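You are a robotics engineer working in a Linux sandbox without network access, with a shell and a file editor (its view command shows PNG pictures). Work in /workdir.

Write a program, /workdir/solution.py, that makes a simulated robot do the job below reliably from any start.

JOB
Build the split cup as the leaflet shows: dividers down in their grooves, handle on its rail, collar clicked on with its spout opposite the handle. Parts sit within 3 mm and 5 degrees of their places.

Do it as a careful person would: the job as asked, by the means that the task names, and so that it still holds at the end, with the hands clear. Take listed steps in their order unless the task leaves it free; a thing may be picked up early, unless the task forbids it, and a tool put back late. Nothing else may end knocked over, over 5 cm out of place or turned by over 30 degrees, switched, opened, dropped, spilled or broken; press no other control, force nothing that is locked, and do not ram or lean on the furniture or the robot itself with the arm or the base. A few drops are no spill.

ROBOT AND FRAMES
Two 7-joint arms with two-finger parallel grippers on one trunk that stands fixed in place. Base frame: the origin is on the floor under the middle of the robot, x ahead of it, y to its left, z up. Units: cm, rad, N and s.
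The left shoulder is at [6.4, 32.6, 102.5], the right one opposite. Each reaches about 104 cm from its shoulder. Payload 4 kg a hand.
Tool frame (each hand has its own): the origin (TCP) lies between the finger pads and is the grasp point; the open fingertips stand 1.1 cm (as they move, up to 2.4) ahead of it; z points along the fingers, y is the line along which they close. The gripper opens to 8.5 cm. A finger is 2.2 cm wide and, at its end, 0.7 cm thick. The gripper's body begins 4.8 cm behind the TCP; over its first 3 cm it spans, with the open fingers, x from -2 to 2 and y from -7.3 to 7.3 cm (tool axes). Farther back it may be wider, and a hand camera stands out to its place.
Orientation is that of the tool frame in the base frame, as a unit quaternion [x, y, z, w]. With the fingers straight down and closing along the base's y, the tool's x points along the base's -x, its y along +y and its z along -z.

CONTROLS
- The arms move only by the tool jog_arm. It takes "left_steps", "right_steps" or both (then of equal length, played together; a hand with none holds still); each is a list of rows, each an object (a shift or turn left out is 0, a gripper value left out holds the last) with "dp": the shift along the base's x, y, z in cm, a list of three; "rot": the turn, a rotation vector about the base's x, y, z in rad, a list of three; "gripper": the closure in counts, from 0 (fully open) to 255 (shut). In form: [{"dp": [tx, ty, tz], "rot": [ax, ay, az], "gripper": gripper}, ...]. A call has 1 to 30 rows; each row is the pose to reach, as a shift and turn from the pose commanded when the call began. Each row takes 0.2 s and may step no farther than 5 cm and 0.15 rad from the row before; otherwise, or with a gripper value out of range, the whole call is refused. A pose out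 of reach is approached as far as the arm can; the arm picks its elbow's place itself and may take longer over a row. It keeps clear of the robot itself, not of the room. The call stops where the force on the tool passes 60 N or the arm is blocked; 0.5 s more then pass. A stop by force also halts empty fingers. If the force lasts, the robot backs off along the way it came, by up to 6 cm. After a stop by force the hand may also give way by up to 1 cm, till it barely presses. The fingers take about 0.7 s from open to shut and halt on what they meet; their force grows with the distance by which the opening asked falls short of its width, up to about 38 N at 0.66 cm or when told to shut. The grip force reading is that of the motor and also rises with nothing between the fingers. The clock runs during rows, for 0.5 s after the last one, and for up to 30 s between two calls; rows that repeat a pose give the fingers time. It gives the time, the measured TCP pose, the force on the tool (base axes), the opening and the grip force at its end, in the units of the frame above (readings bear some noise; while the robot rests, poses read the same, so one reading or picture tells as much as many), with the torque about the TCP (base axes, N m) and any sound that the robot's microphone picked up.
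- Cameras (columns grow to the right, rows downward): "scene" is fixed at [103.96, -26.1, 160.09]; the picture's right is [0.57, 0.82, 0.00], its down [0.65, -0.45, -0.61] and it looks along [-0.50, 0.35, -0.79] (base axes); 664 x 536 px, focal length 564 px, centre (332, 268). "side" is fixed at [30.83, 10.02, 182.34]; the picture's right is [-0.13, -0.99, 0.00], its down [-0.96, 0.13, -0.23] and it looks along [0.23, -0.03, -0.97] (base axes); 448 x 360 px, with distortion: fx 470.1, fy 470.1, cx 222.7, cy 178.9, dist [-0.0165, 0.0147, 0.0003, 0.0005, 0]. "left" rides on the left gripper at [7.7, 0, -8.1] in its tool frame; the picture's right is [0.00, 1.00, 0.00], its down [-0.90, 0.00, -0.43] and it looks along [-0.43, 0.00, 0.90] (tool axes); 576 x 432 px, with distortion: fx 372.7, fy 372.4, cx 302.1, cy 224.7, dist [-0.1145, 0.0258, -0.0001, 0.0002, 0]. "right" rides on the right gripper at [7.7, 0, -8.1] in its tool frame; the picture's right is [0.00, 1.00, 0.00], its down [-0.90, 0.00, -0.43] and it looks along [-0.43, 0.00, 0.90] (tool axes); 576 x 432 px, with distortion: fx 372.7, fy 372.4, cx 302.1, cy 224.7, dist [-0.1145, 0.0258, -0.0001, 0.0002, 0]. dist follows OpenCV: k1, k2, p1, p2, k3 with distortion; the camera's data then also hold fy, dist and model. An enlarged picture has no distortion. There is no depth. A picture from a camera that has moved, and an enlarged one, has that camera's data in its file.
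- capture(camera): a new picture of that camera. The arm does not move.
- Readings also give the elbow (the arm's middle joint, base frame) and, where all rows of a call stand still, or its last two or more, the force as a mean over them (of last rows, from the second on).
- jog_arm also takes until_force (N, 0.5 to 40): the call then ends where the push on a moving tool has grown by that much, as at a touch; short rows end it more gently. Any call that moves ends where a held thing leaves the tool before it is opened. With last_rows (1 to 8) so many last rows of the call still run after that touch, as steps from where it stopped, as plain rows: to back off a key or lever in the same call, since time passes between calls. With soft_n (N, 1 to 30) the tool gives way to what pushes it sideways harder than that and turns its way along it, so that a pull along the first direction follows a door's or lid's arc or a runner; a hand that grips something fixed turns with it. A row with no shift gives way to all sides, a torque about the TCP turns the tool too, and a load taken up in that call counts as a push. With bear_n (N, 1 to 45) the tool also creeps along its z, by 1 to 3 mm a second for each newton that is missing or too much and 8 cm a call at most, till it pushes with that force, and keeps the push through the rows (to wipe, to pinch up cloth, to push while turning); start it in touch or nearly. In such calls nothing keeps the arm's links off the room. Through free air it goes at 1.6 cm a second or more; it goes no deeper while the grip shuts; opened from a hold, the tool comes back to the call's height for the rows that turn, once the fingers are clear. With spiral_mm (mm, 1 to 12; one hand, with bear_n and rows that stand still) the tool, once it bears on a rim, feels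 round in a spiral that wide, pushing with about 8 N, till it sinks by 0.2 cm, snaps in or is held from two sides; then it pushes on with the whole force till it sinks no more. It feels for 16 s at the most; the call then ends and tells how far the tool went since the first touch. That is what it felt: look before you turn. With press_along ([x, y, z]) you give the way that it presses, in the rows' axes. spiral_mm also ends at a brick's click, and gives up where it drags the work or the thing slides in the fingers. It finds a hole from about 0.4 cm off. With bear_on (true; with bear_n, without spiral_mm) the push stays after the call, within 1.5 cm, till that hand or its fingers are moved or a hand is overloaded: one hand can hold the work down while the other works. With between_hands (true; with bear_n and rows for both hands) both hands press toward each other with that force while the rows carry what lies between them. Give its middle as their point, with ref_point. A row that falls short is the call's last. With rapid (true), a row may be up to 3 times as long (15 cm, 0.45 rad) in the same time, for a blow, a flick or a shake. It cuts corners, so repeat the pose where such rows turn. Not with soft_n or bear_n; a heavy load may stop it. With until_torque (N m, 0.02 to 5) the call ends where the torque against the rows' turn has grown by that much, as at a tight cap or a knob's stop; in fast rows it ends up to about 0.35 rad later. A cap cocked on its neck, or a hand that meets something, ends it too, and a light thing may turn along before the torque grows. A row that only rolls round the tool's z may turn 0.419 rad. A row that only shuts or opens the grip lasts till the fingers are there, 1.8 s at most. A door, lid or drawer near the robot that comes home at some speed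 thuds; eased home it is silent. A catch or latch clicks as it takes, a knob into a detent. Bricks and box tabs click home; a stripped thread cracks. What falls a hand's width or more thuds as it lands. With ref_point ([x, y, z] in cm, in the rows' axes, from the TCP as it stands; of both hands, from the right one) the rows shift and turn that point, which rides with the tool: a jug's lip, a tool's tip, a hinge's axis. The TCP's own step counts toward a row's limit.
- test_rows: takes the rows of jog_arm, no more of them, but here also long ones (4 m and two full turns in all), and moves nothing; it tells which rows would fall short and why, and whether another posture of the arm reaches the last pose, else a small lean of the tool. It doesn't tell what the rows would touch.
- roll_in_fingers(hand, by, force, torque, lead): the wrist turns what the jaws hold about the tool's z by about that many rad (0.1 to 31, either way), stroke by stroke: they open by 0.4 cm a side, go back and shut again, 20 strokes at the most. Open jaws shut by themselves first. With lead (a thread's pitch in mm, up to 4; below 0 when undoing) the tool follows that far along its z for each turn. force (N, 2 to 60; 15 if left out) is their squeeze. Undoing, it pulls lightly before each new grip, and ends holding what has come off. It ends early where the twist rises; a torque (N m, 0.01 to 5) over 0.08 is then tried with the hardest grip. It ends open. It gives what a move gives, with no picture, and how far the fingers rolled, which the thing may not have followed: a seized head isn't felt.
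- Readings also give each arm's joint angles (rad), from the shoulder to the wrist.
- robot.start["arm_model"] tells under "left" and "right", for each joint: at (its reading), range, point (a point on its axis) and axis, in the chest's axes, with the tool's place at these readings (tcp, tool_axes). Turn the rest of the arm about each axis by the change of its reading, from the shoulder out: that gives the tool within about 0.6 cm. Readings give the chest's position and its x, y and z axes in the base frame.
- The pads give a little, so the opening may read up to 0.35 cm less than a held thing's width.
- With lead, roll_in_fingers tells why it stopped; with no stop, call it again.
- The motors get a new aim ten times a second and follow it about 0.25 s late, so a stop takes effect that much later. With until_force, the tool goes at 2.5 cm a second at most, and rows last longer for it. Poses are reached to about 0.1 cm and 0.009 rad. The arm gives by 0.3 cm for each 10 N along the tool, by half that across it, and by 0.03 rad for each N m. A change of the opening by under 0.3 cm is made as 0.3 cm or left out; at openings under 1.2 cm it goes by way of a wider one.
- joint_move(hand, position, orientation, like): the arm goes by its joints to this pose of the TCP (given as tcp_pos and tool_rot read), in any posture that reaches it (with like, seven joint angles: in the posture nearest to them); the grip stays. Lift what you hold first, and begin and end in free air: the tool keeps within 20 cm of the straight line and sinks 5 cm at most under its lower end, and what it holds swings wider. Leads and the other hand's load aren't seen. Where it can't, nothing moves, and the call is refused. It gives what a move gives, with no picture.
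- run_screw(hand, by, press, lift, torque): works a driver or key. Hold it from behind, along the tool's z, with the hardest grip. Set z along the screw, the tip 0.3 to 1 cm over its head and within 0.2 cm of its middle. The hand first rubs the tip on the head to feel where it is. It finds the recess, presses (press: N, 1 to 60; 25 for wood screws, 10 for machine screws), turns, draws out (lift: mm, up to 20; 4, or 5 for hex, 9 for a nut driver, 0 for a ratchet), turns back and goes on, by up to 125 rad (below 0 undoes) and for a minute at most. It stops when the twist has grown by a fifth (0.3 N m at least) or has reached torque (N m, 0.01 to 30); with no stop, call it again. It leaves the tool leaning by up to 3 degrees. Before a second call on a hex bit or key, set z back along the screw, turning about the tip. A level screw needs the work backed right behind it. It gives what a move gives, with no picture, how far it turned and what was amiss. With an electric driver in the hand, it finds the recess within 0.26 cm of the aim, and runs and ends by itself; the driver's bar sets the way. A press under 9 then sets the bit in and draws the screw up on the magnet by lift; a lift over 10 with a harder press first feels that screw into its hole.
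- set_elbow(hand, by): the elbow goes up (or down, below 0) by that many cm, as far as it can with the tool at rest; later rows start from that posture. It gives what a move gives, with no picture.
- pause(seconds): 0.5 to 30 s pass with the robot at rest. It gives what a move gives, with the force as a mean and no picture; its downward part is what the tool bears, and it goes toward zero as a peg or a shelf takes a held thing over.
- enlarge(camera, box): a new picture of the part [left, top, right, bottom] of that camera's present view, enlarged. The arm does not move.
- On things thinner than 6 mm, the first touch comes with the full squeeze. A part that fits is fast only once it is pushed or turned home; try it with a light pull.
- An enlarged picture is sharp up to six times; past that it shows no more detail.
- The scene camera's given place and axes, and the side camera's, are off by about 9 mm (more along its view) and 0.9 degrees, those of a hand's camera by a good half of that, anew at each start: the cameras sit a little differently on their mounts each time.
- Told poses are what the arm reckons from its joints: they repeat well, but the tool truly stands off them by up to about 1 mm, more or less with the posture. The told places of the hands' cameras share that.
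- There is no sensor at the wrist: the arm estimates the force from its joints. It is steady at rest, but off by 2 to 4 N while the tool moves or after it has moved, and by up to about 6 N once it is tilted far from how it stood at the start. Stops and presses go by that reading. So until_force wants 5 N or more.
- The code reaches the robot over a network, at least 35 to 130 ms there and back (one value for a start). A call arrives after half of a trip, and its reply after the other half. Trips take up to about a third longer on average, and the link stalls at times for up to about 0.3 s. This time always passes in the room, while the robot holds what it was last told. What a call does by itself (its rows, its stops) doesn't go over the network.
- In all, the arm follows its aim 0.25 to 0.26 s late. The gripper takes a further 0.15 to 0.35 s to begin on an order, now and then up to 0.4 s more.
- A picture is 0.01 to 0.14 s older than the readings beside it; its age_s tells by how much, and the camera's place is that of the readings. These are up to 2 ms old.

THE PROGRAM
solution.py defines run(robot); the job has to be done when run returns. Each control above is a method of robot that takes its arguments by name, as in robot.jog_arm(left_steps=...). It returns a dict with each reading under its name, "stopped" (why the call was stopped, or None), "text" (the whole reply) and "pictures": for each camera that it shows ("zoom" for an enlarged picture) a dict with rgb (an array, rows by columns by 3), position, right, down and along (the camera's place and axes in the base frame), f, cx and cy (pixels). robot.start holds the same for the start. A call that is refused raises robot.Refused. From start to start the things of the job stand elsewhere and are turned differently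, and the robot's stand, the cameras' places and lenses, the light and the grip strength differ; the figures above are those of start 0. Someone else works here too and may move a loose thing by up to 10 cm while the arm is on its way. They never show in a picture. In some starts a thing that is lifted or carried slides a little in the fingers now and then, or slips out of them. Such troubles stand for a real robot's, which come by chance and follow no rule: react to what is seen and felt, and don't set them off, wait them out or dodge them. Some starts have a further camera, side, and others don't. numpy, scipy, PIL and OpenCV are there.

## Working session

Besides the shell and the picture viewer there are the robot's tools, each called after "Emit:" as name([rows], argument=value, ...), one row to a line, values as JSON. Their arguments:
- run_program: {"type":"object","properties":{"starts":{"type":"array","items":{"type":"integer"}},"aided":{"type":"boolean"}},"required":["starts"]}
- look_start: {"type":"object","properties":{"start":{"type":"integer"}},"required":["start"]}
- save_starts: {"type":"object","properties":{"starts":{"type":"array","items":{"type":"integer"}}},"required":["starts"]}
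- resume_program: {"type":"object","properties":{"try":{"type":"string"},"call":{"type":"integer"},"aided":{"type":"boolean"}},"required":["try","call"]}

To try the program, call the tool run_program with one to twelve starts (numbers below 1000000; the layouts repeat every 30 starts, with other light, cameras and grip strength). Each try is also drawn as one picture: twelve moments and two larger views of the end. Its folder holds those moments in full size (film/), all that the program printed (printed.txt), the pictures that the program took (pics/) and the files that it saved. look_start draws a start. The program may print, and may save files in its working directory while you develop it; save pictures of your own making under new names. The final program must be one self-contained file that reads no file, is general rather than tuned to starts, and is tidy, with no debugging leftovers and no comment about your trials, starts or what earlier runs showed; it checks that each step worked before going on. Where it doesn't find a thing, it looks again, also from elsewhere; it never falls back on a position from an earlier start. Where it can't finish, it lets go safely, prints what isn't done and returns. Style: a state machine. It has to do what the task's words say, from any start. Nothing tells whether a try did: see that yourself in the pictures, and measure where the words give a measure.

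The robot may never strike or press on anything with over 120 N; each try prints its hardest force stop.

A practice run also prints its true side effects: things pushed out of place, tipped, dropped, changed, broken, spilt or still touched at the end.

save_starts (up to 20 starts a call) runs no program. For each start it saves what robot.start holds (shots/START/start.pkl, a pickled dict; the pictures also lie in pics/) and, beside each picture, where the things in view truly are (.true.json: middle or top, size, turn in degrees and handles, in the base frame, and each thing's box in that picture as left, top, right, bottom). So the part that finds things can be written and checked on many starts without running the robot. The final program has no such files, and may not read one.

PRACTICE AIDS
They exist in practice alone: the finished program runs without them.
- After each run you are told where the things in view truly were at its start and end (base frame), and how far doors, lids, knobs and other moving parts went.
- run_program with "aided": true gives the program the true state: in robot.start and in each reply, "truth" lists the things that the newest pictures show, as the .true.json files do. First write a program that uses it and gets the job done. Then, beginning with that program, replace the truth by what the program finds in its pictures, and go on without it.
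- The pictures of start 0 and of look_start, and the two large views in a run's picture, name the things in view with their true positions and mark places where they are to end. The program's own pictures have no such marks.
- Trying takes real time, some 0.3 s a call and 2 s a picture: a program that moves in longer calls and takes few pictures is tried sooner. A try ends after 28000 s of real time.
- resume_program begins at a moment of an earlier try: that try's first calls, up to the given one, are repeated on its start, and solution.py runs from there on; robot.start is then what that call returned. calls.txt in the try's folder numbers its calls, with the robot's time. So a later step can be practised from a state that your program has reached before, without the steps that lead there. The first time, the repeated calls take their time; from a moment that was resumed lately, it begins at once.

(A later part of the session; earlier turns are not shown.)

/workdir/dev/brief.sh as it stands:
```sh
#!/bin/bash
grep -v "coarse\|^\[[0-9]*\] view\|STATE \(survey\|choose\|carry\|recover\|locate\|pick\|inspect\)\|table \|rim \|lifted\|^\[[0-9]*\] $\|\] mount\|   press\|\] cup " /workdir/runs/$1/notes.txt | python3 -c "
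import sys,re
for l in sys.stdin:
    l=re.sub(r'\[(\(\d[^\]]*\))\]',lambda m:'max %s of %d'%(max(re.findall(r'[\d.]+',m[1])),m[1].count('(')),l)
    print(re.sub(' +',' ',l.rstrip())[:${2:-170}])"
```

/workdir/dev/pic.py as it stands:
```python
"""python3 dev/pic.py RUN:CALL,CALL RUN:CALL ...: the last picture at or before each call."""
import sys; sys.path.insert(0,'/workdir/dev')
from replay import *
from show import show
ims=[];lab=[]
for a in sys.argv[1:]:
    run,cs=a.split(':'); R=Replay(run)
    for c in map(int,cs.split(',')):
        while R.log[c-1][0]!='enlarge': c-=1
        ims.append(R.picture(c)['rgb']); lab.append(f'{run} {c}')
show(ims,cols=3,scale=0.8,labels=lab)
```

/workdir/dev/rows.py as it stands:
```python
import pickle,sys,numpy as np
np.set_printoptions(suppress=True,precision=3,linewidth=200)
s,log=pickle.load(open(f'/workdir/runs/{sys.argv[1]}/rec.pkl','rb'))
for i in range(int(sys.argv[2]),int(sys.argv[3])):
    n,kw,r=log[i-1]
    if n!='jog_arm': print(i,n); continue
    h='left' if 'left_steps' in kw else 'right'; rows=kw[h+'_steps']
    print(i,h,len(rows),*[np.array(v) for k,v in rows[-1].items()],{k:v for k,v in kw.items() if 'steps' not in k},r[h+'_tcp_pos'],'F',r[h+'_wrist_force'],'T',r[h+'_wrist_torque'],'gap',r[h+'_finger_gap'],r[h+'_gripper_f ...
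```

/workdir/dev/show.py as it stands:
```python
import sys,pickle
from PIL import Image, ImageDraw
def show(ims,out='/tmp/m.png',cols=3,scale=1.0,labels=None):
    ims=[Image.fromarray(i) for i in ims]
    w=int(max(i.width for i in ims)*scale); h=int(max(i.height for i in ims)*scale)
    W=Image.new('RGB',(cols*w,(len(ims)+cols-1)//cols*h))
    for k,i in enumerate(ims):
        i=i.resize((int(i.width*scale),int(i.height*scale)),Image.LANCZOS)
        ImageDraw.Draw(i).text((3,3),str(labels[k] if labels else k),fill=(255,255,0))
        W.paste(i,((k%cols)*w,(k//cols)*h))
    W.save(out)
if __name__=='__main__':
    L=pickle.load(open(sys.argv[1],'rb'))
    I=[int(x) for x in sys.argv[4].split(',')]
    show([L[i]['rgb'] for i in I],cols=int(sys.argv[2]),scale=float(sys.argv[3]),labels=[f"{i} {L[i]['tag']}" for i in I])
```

```bash
cd /workdir && bash dev/brief.sh 053_start103 200 | grep -v "route None\|inspect " | grep -B10 -A32 "not seen in the fingers"; bash dev/brief.sh 053_start114 200 | grep -v "route None" | tail -16
```

```text
[303] STATE check handle t 447.7
[305] check handle 0.88 t [ 0.04 -0. -0.04] r [-0. 0. 0.5]
[315] loose collar 0.92 [ 62.05 -26.18 76.91] yaw 5.3 tilt 0.1
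[315] STATE approach collar t 459.0
[315] plan right 0.92 grasp t [-4.4 0.28 3.15] r [122.05 122.05 -10.68] 0.9 goal [66.35 3.49 83.89] yaw 65.0 tilt 0.0 align
[320] before grasp 0.93 t [-0. -0. 0.02] r [ 0.06 -0.02 0.13]
[323] gripped 0.88 42.2 [0.8 0.8 1.2] t [ 0.06 0.01 -0.04] r [-0.09 0.13 0.03]
[324] STATE align collar t 480.8
[325] route [[3.2, -26.3, 9.2], [7.4, -26.3, 9.2], [14.5, -6.9, 9.2], [14.5, -6.9, 17.6], [9.8, -0.4, 17.6], [9.8, -0.4, 14.6]]
[336] held 0.31 moved t [-0.04 -0.04 -0.01] r [ 0.01 -0.27 0.37] to seat t [ 0.04 -0.07 4.24] r [ 0.24 -0.22 0.2 ] max 0.31 of 14
>> setback in align: the collar is not seen in the fingers
[342] route [[9.8, -0.4, 19.9], [12.4, -14.1, 19.9], [12.4, -14.1, 9.2], [7.4, -26.3, 9.2], [3.2, -26.3, 9.2]]
[346] route [[3.2, -26.3, 9.2]]
[348] set down t [0.05 0.02 0.07] r [ 0.52 -0.37 -0.15] 0.88
[378] collar on cup 0.41005757451057434 [78.08 11.97 83.36] yaw -0.0 tilt 0.0
[390] loose collar 0.27 [71.6 3.57 79.06] yaw -157.3 tilt 15.1
[390] check collar 0.24 t [-0.03 0.04 0.14] r [-0. 0. 1.4]
[399] loose collar 0.92 [ 62.5 -26.11 76.91] yaw 7.4 tilt 0.2
[399] STATE approach collar t 614.2
[399] plan right 0.91 grasp t [-4.4 0.28 3.15] r [ 122.05 -122.05 10.68] 0.9 goal [66.37 3.5 83.73] yaw 64.9 tilt 0.0 align
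[404] before grasp 0.89 t [0. 0.04 0.04] r [-0.02 0.07 -0.1 ]
[407] gripped 0.88 41.9 [-0.3 -0.3 0.5] t [-0.1 -0.1 -0.01] r [ 0.13 -0.33 -0.21]
[408] STATE align collar t 638.3
[409] route [[3.7, -26.4, 9.2], [7.9, -26.4, 9.2], [14.6, -6.8, 9.2], [14.6, -6.8, 17.5], [9.8, -0.4, 17.5], [9.8, -0.4, 14.5]]
[420] held 0.88 moved t [ 0.1 -0.09 0.42] r [-3.74 -4.04 1.18] to seat t [ 0.23 -0.2 4.45] r [-3.29 -4.52 0.81] max 0.88 of 5
[424] held 0.9 moved t [-0.02 0.05 0. ] r [ 0.31 -0.01 0.1 ] to seat t [0.08 0.03 1.7 ] r [ 0.89 -0.24 -0.04] max 0.9 of 3
[425] STATE insert collar t 663.5
[427] lower 0.45 (0, 0) t [ 0.15 -0.01 1.24] r [ 0.19 -0.27 -0.01] [-0.8 -1.5 0.4] [0.14 0.05 0. ]
[429] lower 0.45 (0, 0.13) t [-0.04 -0.13 0.49] r [ 0.22 -0.38 -0. ] [-0.6 0.2 2. ] [-0.07 -0.1 -0.06]
[431] STATE check collar t 672.6
[433] check collar 0.89 t [0. 0.01 0.02] r [0. 0. 1.79]
[437] STATE press collar t 681.9
[437] press plan max 3.3 of 5 ['t [3.65 3.65 4.88] r [158.27 65.56 -25.07]', 't [-3.51 -3.82 4.96] r [-59.02 148.27 -3.23]']
[450] before press 0.9365079365079365 t [ 0.01 -0. 0. ] r [-0. 0. -0.32]
[460] ! jog_arm ['heard: snap']
[463] STATE check collar t 721.1
[465] check collar 0.92 t [0.01 0. 0. ] r [-0. 0. 1.06]
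[470] STATE finish collar t 730.7
>> the split cup is built
>> cpu 129
[372] route [[4.8, -6.6, 8.5], [7.9, -8.1, 8.5], [7.9, -8.1, 17.6], [9.8, -0.3, 17.6], [9.8, -0.3, 14.6]]
[382] held 0.84 moved t [ 0.13 -0.15 0.34] r [-7.72 -4.27 0.97] to seat t [ 0.12 -0.21 4.51] r [-7.64 -3.99 1.14] max 0.84 of 5
[386] held 0.93 moved t [ 0.02 -0.01 -0.02] r [ 0.09 -0.08 0.25] to seat t [ 0.03 -0.05 1.69] r [ 0.24 -0.08 0.19] max 0.93 of 3
[387] STATE insert collar t 555.7
[389] lower 0.45 (0, 0) t [ 0.01 -0.05 0.42] r [0.14 0.37 0.19] [-0.3 0.3 0. ] [0.12 0.1 0.18]
[391] STATE check collar t 561.6
[393] check collar 0.91 t [-0. 0.01 0.02] r [-0. 0. 1.95]
[397] STATE press collar t 571.1
[397] press plan max 7.2 of 5 ['t [3.65 3.65 4.88] r [158.27 65.56 -25.07]', 't [-3.65 -3.65 4.88] r [-62.41 150.67 9.88]']
[410] before press 0.9404761904761905 t [ 0.02 -0. 0. ] r [0. 0. 0.31]
[420] ! jog_arm ['heard: snap']
[423] STATE check collar t 608.0
[425] check collar 0.92 t [0.01 0. 0. ] r [-0. 0. 2.17]
[430] STATE finish collar t 617.7
>> the split cup is built
>> cpu 103
```

```bash
cd /workdir && python3 dev/drops.py 2>/dev/null | grep -v "handle\|collar" | awk '{print}' | tail -90; python3 dev/rows.py 053_start113 289 295 | cut -c1-200
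```

```text
/024_start1 nat pick teal gz 11.2 tcp [16.  37.9 14.9] moved [ 0.  -0.1] z 6.2 tilt 0
/024_start7 nat align pink gz 11.18 tcp [16.5 16.5 17.8] moved [ 0.3 -2.1] z 6.2 tilt 2
025_start52 nat align teal gz 11.2 tcp [ 7.3 13.7 22.4] moved [-1.3 -0.1] z 11.1 tilt 42
/025_start6 nat pick pink gz 11.2 tcp [ 9.2 40.4 15. ] moved [-0.1 -0.1] z 6.2 tilt 1
026_start15 nat align pink gz 10.7 tcp [10.8 27.4 26. ] moved [ -1.6 -10.4] z 5.7 tilt 0
026_start52 nat align pink gz 10.7 tcp [ 9.3 29.4 26. ] moved [8.1 4.4] z 6.2 tilt 0
/026_start6 nat pick teal gz 10.7 tcp [17.5 40.3 14.4] moved [-0.  -0.5] z 6.2 tilt 0
028_start16 inj align pink gz 10.7 tcp [11.2 19.6 15.2] moved [1.9 3.6] z 5.1 tilt 39
028_start16 nat recover pink gz 10.7 tcp [ 4.6  1.1 25.9] moved [ -6.8 -11.7] z 1.0 tilt 90
028_start16 nat recover pink gz 3.5 tcp [-1.5 -9.1  7.6] moved [-1.  -1.3] z 1.0 tilt 90
028_start16 nat recover pink gz 3.5 tcp [ 1.  -7.  10.7] moved [-1.7  1.1] z 3.4 tilt 90
028_start19 inj align pink gz 10.7 tcp [12.8 14.6 15.2] moved [3.5 5.5] z 6.2 tilt 0
028_start21 inj align pink gz 10.67 tcp [15.8 11.2 15.4] moved [-0.7 -7.2] z 3.1 tilt 90
028_start25 inj align teal gz 10.7 tcp [16.3 22.5 15.3] moved [-0.  0.] z 5.3 tilt 0
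028_start28 inj align pink gz 10.7 tcp [12.2 29.6 15.1] moved [ 5.2 -1.6] z 6.2 tilt 0
028_start31 inj align teal gz 10.7 tcp [16.   8.5 15.2] moved [ 0.2 -2.7] z 0.1 tilt 90
028_start32 inj align teal gz 10.7 tcp [16.3 24.6 15.3] moved [0.7 0.4] z 0.1 tilt 90
028_start33 inj align teal gz 10.68 tcp [ 8.1 -0.1 22.2] moved [-3.8  0.5] z 8.6 tilt 90
031_start28 nat hand_over pink gz 3.5 tcp [10.8 31.  16. ] moved [-4.4 -5.2] z 1.0 tilt 90
031_start28 nat hand_over pink gz 3.5 tcp [ 6.3  4.6 16. ] moved [7.4 3.8] z 0.6 tilt 93
035_start28 nat hand_over pink gz 5.2 tcp [14.  39.   8.2] moved [-1.1 -1.7] z 2.4 tilt 75
038_start34 inj align teal gz 10.7 tcp [15.9 16.7 16.8] moved [ 2.4 -4.9] z 0.1 tilt 90
038_start37 nat pick teal gz 10.68 tcp [15.5 27.8 15.6] moved [0.  0.1] z 6.2 tilt 0
038_start37 nat pick teal gz 10.68 tcp [15.5 27.8 16.2] moved [-0.2  0.5] z 6.2 tilt 2
038_start38 inj align teal gz 10.7 tcp [16.1 15.2 22.2] moved [-6.1  1.1] z 0.7 tilt 87
038_start39 inj pick teal gz 10.7 tcp [ 7.6 11.8 15.5] moved [0.  0.1] z 6.2 tilt 0
038_start40 inj align teal gz 10.7 tcp [12.7  6.6 16.7] moved [ 5.7 -4.2] z 0.6 tilt 93
038_start40 nat hand_over teal gz 5.2 tcp [19.8  1.5  8. ] moved [-1.1 -0.6] z 0.1 tilt 90
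038_start43 nat align teal gz 10.7 tcp [10.5 16.2 16.8] moved [-1.8 -2.4] z 4.6 tilt 47
038_start43 inj align pink gz 10.7 tcp [13.2 16.9 16.8] moved [3.1 3.2] z 6.2 tilt 2
038_start43 nat pick pink gz 10.7 tcp [15.6 18.9 16.4] moved [ 0.3 -0. ] z 6.2 tilt 1
038_start45 inj align teal gz 10.7 tcp [12.8 27.8 22.2] moved [3.1 0.8] z 4.5 tilt 33
038_start46 inj align pink gz 10.7 tcp [16.   4.5 16.7] moved [ 1.6 -2. ] z 0.1 tilt 90
038_start46 nat set_down pink gz 3.95 tcp [18.9  5.8  5.9] moved [-0.4 -4.6] z 0.1 tilt 90
038_start46 nat recover pink gz 10.7 tcp [-13.1 -45.9  32. ] moved [29.8 40. ] z 0.7 tilt 84
040_start48 nat pick teal gz 10.7 tcp [ 9.  14.7 16.8] moved [-0.2 -0.1] z 6.2 tilt 2
040_start48 nat insert teal gz 10.7 tcp [ 7.9 -2.4 14.8] moved [ 0. -0.] z 5.7 tilt 0
040_start48 nat align teal gz 10.7 tcp [ 9.9  8.7 16.8] moved [-9.4  7.9] z -75.9 tilt 90
040_start53 nat align pink gz 10.7 tcp [14.7 20.7 16.8] moved [2.2 6.1] z 6.2 tilt 0
040_start55 nat align teal gz 10.7 tcp [12.6 36.2 16.7] moved [6.  5.7] z 2.4 tilt 90
040_start57 nat align teal gz 10.7 tcp [ 9.8 22.2 16.7] moved [ 4.5 -5.1] z 0.1 tilt 90
040_start57 nat hand_over teal gz 5.2 tcp [15.3 18.8 13.7] moved [2.9 0.7] z 0.6 tilt 95
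040_start57 nat pick teal gz 3.95 tcp [15.9 21.2  6. ] moved [ 1.9 -1.3] z 0.6 tilt 95
040_start57 nat align pink gz 10.7 tcp [11.2 29.5 16.7] moved [4.3 1.4] z 6.2 tilt 0
040_start57 nat set_down pink gz 3.95 tcp [ 7.4 21.7  2.8] moved [-2.3 -3.1] z 0.1 tilt 90
040_start57 nat set_down pink gz 3.95 tcp [ 6.3 21.4  6.8] moved [-3.2 -2.6] z 0.1 tilt 90
040_start64 nat align teal gz 10.7 tcp [16.4 15.8 16.8] moved [1.9 2.2] z 0.6 tilt 90
040_start64 nat pick teal gz 3.5 tcp [17.2 16.6  6.8] moved [-0.3  0.5] z 0.1 tilt 90
040_start64 nat hand_over teal gz 1.8 tcp [14.6 14.4  9.3] moved [1.6 1.4] z 0.1 tilt 90
040_start67 nat align teal gz 10.7 tcp [10.7 19.3 16.6] moved [-1.7  5.5] z 5.9 tilt 19
289 left 3 255 {} [57.0, 38.21, 87.58] F [0.1, 0.1, 0.1] T [0.02, -0.2, -0.02] gap 0.23 29.0 400.9 []
290 left 8 [0.  0.  5.2] [ 0.  0. -0.] {} [56.97, 38.22, 92.77] F [-1.1, -0.3, -1.7] T [0.06, -0.2, -0.14] gap 0.23 29.1 403.2 []
291 test_rows
292 left 3 [4.2 0.  0. ] [ 0.  0. -0.] {} [61.2, 38.2, 92.75] F [-0.7, -0.5, -0.9] T [0.14, -0.43, 0.03] gap 0.23 29.1 406.9 []
293 left 9 [ -0.455 -16.647   0.   ] [ 0.  0. -0.] {} [60.77, 22.12, 92.77] F [-0.1, 1.0, -0.2] T [-0.09, 0.0, 0.03] gap 0.0 28.4 409.2 ['stopped in row 9 (left hand): the held thing left the tool; th
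294 left 1 [0.    0.    0.258] [0. 0. 0.] {} [60.76, 22.1, 93.09] F [-1.3, 0.1, -0.3] T [0.02, -0.28, -0.09] gap 0.0 27.8 410.0 []
```

```bash
cd /workdir && cat dev/phys.py dev/phstat.py | head -130; python3 dev/pic.py 053_start103:335,336,419,420
```

```text
"""Rough rigid-body drops of one part into a static scene, many at once."""
from world import *
import itertools
def boxes_of(thing):
    return [(np.array(s).min(0),np.array(s).max(0)) for s in thing.shape.solids]
def edge_points(lo,hi,step,thin=0.3):
    lo,hi=np.array(lo,float),np.array(hi,float); m=(hi-lo)<thin; c=(lo+hi)/2
    lo=np.where(m,c,lo+R0); hi=np.where(m,c,hi-R0); P=[]
    for ax in range(3):
        o=[a for a in range(3) if a!=ax]
        for u,v in itertools.product((lo[o[0]],hi[o[0]]),(lo[o[1]],hi[o[1]])):
            t=np.linspace(lo[ax],hi[ax],int(np.ceil((hi[ax]-lo[ax])/step))+1); p=np.zeros((len(t),3)); p[:,ax]=t; p[:,o[0]]=u; p[:,o[1]]=v; P.append(p)
    return np.unique(np.vstack(P).round(4),axis=0)
R0=0.11
def scene(job,part):
    b=job.bench; B=[]; Q=[]
    def add(f,lo,hi,step=None):
        lo,hi=np.array(lo,float),np.array(hi,float); B.append((f@pose((lo+hi)/2),(hi-lo)/2))
        if step: Q.append(apply(f,edge_points(lo,hi,step)))
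    add(np.eye(4),(b.edge,-90,70),(140,90,76)); Q.append(np.c_[np.full(400,b.edge+R0),np.linspace(-50,70,400),np.full(400,76-R0)])
    for f in job.boards: add(f,(-12,-9,-3),(12,9,0.9),0.35)
    for f in b.slots: add(f,(-2.2,-1.1,-2),(2.2,1.1,2.4),0.2)
    n,o=b.leaflet; add(pose((-(o+n[2]*76)/n[0],job.cup.frame[1,3],76),(0,math.asin(n[2]),0)),(0,-21,-3),(4,21,30))
    for t in b.dividers+[b.handle]:
        if t is not part:
            for lo,hi in (boxes_of(t) if t in b.dividers else [(t.box.min(0),t.box.max(0))]): add(t.frame,lo,hi,0.2)
    for a in np.arange(16)*math.pi/8:
        add(job.cup.frame@spin(z=a),(4.12,-0.89,-1),(4.46,0.89,8.5))
        if part is b.handle: add(b.collar.frame@spin(z=a),(4.1,-0.9,-1),(4.6,0.9,2.6))
    t=np.linspace(0,2*math.pi,140); Q.append(apply(job.cup.frame,np.c_[4.35*np.cos(t),4.35*np.sin(t),0*t+8.39]))
    Q=np.vstack(Q); Q=Q[Q[:,2]>75.8]
    return np.array([f for f,_ in B]),np.array([h for _,h in B]),Q
def sdf(p,h):
    q=np.abs(p)-h; o=np.maximum(q,0); d=np.sqrt((o*o).sum(-1)); m=q.max(-1)
    n=np.where((m>0)[:,None],o/np.maximum(d,1e-9)[:,None],q==m[:,None])*np.sign(p)
    return np.where(m>0,d,m),n
def cross(a,b): return np.stack([a[:,1]*b[:,2]-a[:,2]*b[:,1],a[:,2]*b[:,0]-a[:,0]*b[:,2],a[:,0]*b[:,1]-a[:,1]*b[:,0]],1)
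def drop(job,part,frames,vel,rng,T=1.1,dt=2e-4):
    F,H,Q=scene(job,part); own=boxes_of(part) if part in job.bench.dividers else [(np.array((-0.45,-1.04,0)),np.array((0.52,1.04,5))),(np.array((0.3,-0.8,0.06)),np.array((3.78,0.8,4.94)))]
    S=np.vstack([rng.uniform(lo,hi,(int(np.prod(hi-lo)*400),3)) for lo,hi in boxes_of(part)]); com=S.mean(0); com[1]=0; S=S-com
    I=np.eye(3)*(S*S).sum(1).mean()-S.T@S/len(S); I=np.diag(I).copy()
    P=np.vstack([edge_points(lo,hi,1.0 if part in job.bench.dividers else 2.0) for lo,hi in own])-com
    OC=np.array([(lo+hi)/2-com for lo,hi in own]); OH=np.array([(hi-lo)/2 for lo,hi in own])
    N=len(frames); Rm=np.array([f[:3,:3] for f in frames]); x=np.array([apply(f,com) for f in frames]); v=np.array(vel,float)+rng.normal(0,1.5,(N,3)); w=rng.normal(0,0.7,(N,3))
    mu=rng.uniform(0.4,0.9,N); zeta=rng.uniform(0.25,0.6,N); om=700; live=np.ones(N,bool); calm=np.zeros(N)
    for outer in range(int(T/dt/12)):
        calm=np.where(np.linalg.norm(v,axis=1)+5*np.linalg.norm(w,axis=1)<1.2,calm+1,0); live&=(x[:,2]>66)&(calm<40); L=np.flatnonzero(live)
        if not len(L): break
        v[~live]=0; w[~live]=0; mar=(0.15+(np.linalg.norm(v,axis=1)+7*np.linalg.norm(w,axis=1))*dt*16)[L]
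        W=np.einsum('nij,pj->npi',Rm[L],P)+x[L,None]
        cl=np.einsum('bji,nbj->nbi',F[:,:3,:3],x[L,None]-F[:,:3,3]); ni,bi=np.nonzero((np.abs(cl)-H).max(-1)<8)
        loc=(W[ni]-F[bi,None,:3,3])@F[bi,:3,:3]; k,pi=np.nonzero((np.abs(loc)-H[bi,None]).max(-1)<mar[ni,None]+R0); n1,b1,p1=L[ni[k]],bi[k],P[pi]
        FR,Ft,Hh=F[b1,:3,:3],F[b1,:3,3],H[b1]
        loc=(Q[None]-x[L,None])@Rm[L]; ni,qi=np.nonzero(np.abs(loc[...,1])<OH[:,1].max()+mar[:,None]+R0)
        k,oi=np.nonzero((np.abs(loc[ni,qi][:,None]-OC)-OH).max(-1)<mar[ni,None]+R0); n2,q2,oc,oh=L[ni[k]],Q[qi[k]],OC[oi],OH[oi]
        nn=np.r_[n1,n2]
        for _ in range(12):
            r1=np.einsum('kij,kj->ki',Rm[n1],p1); d1,m1=sdf(np.einsum('kji,kj->ki',FR,r1+x[n1]-Ft),Hh); m1=np.einsum('kij,kj->ki',FR,m1)
            r2=q2-x[n2]; R2=Rm[n2]; d2,m2=sdf(np.einsum('kji,kj->ki',R2,r2)-oc,oh); m2=-np.einsum('kij,kj->ki',R2,m2)
            pen=R0-np.r_[d1,d2]; a=pen>0; n=nn[a]; r=np.vstack([r1,r2])[a]; m=np.vstack([m1,m2])[a]; pen=pen[a]
            u=v[n]+cross(w[n],r); un=(u*m).sum(1); ut=u-un[:,None]*m; cnt=np.bincount(n,minlength=N)[n]
            fn=np.maximum(0,om*om*pen-2*zeta[n]*om*un)/cnt
            f=fn[:,None]*m-ut*np.minimum(mu[n]*fn/np.maximum(np.sqrt((ut*ut).sum(1)),1e-9),1100/cnt)[:,None]; tq=cross(r,f)
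            Fs=np.stack([np.bincount(n,f[:,i],N) for i in range(3)],1); Ts=np.stack([np.bincount(n,tq[:,i],N) for i in range(3)],1)
            v+=dt*(Fs-UP*981)*live[:,None]; wb=np.einsum('nji,nj->ni',Rm,w); wb+=dt*(np.einsum('nji,nj->ni',Rm,Ts)-cross(wb,wb*I))/I; w=np.einsum('nij,nj->ni',Rm,wb)
            x+=dt*v; Rm=Rot.from_rotvec(w*dt).as_matrix()@Rm
    out=[]
    for R_,c in zip(Rm,x):
        f=np.eye(4); f[:3,:3]=R_; f[:3,3]=c-R_@com; out.append(f)
    return out
if __name__=='__main__':
    import pickle,time
    res=[]; rng=np.random.default_rng(1); N=int(os.environ.get('N',30))
    for n in map(int,sys.argv[2:]):
        job=world(n); b=job.bench; line=f'{n} cup +{job.cup.frame[0,3]-b.edge:.1f}:'; t0=time.time()
        for k,p in enumerate(b.parts[:5]):
            pl=job.plan_seating(p,b.arms)
            if pl:
                rows=carry(job,p,pl); idx=rng.integers(1,len(rows),N)
                out=drop(job,p,[rows[i] for i in idx],[(rows[i][:3,3]-rows[i-1][:3,3])*5 for i in idx],rng)
                res+=[dict(n=n,k=k,cup=job.cup.frame,rows=len(rows),at=rows[i],rest=f,edge=b.edge) for i,f in zip(idx,out)]
                line+=f' {sum(apply(f,p.middle)[2]<75 for f in out)}/{N}'
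            seat(job,p)
        print(line,round(time.time()-t0),'s',flush=True); pickle.dump(res,open(sys.argv[1],'wb'))
from world import *
import pickle
np.set_printoptions(suppress=True,precision=1,linewidth=170)
R=sum((pickle.load(open(f,'rb')) for f in sys.argv[1:]),[]); parts=world(0).bench.parts
for r in R:
    p=parts[r['k']]; r['c']=apply(r['rest'],p.middle); r['c0']=apply(r['at'],p.middle); r['floor']=r['c'][2]<75; r['x']=r['c0'][0]-r['edge']; r['z']=r['at'][2,3]-76
    r['tilt']=math.degrees(math.acos(np.clip(r['rest'][2,2],-1,1)))
for name,ks in(('div',range(4)),('handle',[4])):
    S=[r for r in R if r['k'] in ks]; print(name,len(S),'floor',np.mean([r['floor'] for r in S]).round(3),'weighted',np.average([r['floor'] for r in S],weights=[r['rows'] for r in S]).round(3),'rows',np.mean([r['rows'] for r in S]).round(1),[np.mean([r['floor'] for r in S if r['k']==k]).round(3).item() for k in ks])
    for z0,z1 in((0,7.5),(7.5,30)):
        print(' z',z0,[f"{x}:{sum(r['floor'] for r in S if x<=r['x']<x+1 and z0<=r['z']<z1)}/{sum(1 for r in S if x<=r['x']<x+1 and z0<=r['z']<z1)}" for x in range(2,15)])
    d=[np.linalg.norm((r['c']-r['c0'])[:2]) for r in S if not r['floor']]; print(' moved pct',np.percentile(d,[10,25,50,75,90,99]),'tilt',np.histogram([r['tilt'] for r in S if not r['floor']],[0,5,30,60,85,95,181])[0])
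```

View /tmp/m.png

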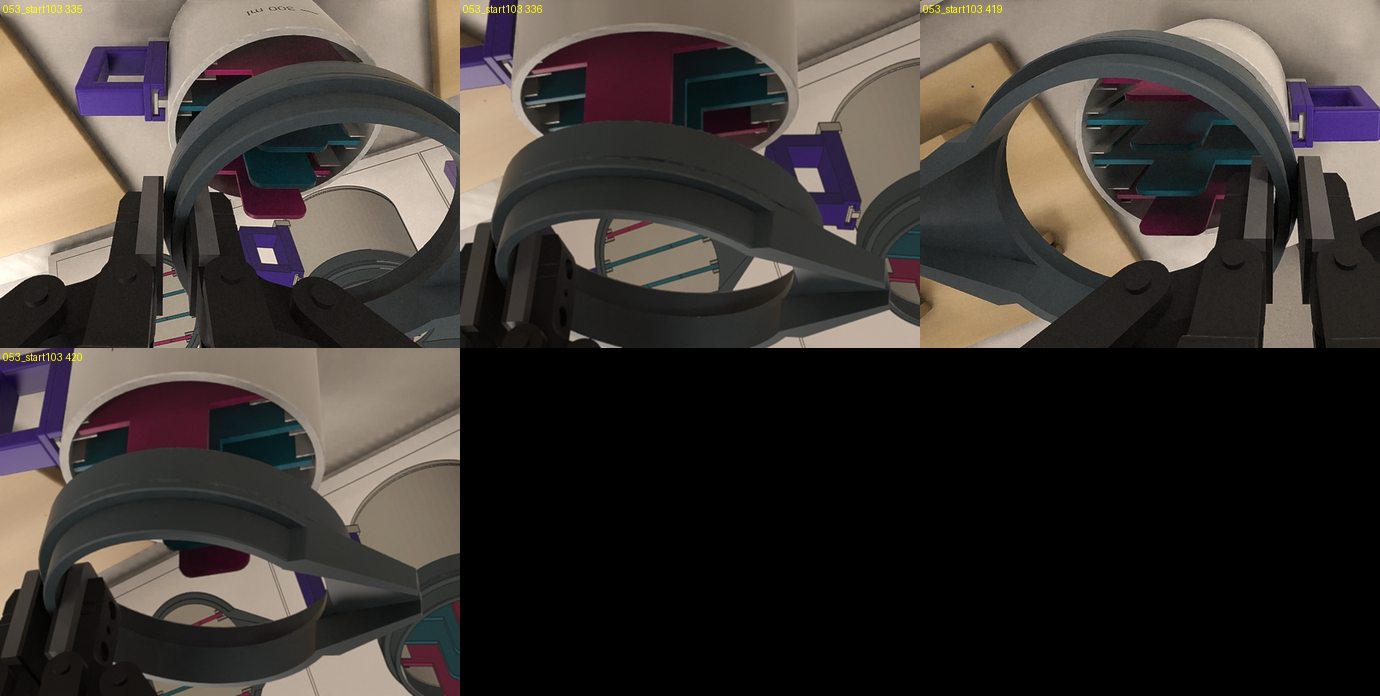

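```bash
cd /workdir; ls; ls bak; wc -l src/*.py; cat dev/tidy.py; cat dev/ed.py
```

```text
bak
dev
pics
runs
shots
solution.py
src
start0
sol_024.py
sol_025.py
sol_026.py
src_a
src_b
src_c
src_d
src_e
src_f
src_g
src_h
src_i
src_j
src_k
src_l
src_m
src_n
src_o
src_p
src_q
tidy_k.py
   101 src/a_geom.py
    80 src/b_shape.py
   138 src/c_parts.py
   258 src/d_fit.py
   186 src/e_find.py
   217 src/f_arm.py
   188 src/g_things.py
   334 src/h_bench.py
   776 src/i_job.py
  2278 total
"""python3 dev/tidy.py: writes the final solution.py from src without the note lines."""
import glob,re,ast
text=''.join(open(f).read() for f in sorted(glob.glob('/workdir/src/[a-z]_*.py')))
lines=[l for l in text.split('\n') if not re.match(r'\s*note\(',l)]
text='\n'.join(lines)
text=re.sub(r'\n+(# -{20,})',r'\n\n\n\1',text).rstrip('\n')+'\n'
assert 'note(' not in text
tree=ast.parse(text)
for f in ast.walk(tree):
    if isinstance(f,ast.FunctionDef):
        st={n.id for n in ast.walk(f) if isinstance(n,ast.Name) and isinstance(n.ctx,ast.Store)}|{a.arg for a in f.args.args}
        ld={n.id for n in ast.walk(f) if isinstance(n,ast.Name) and isinstance(n.ctx,ast.Load)}
        if st-ld-{'_','self'}: print('unused in',f.name,st-ld-{'_','self'})
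names=re.findall(r'\w+',text)
for n in tree.body:
    for m in ([n]+[b for b in n.body if isinstance(b,ast.FunctionDef)] if isinstance(n,ast.ClassDef) else [n]):
        ids=[m.name] if hasattr(m,'name') else [x.id for x in ast.walk(m) if isinstance(x,ast.Name) and isinstance(x.ctx,ast.Store)] if isinstance(m,ast.Assign) else [a.asname or a.name for a in getattr(m,'names',[])]
        for i in ids:
            if names.count(i)<2 and not i.startswith('__'): print('unused',i)
for i,l in enumerate(text.split('\n')):
    if len(l)>110: print('long',i+1,len(l),l.strip()[:70])
open('/workdir/solution.py','w').write(text); print(len(text.split('\n')),'lines')
def sub(p,old,new,cnt=1):
    p='/workdir/src/'+p if '/' not in p else p
    s=open(p).read(); assert s.count(old)>=1,(p,old); open(p,'w').write(s.replace(old,new) if cnt==0 else s.replace(old,new,cnt))
def between(p,a,b,new):
    p='/workdir/src/'+p if '/' not in p else p
    s=open(p).read(); i=s.index(a); j=s.index(b,i) if b else len(s); open(p,'w').write(s[:i]+new+s[j:])
```

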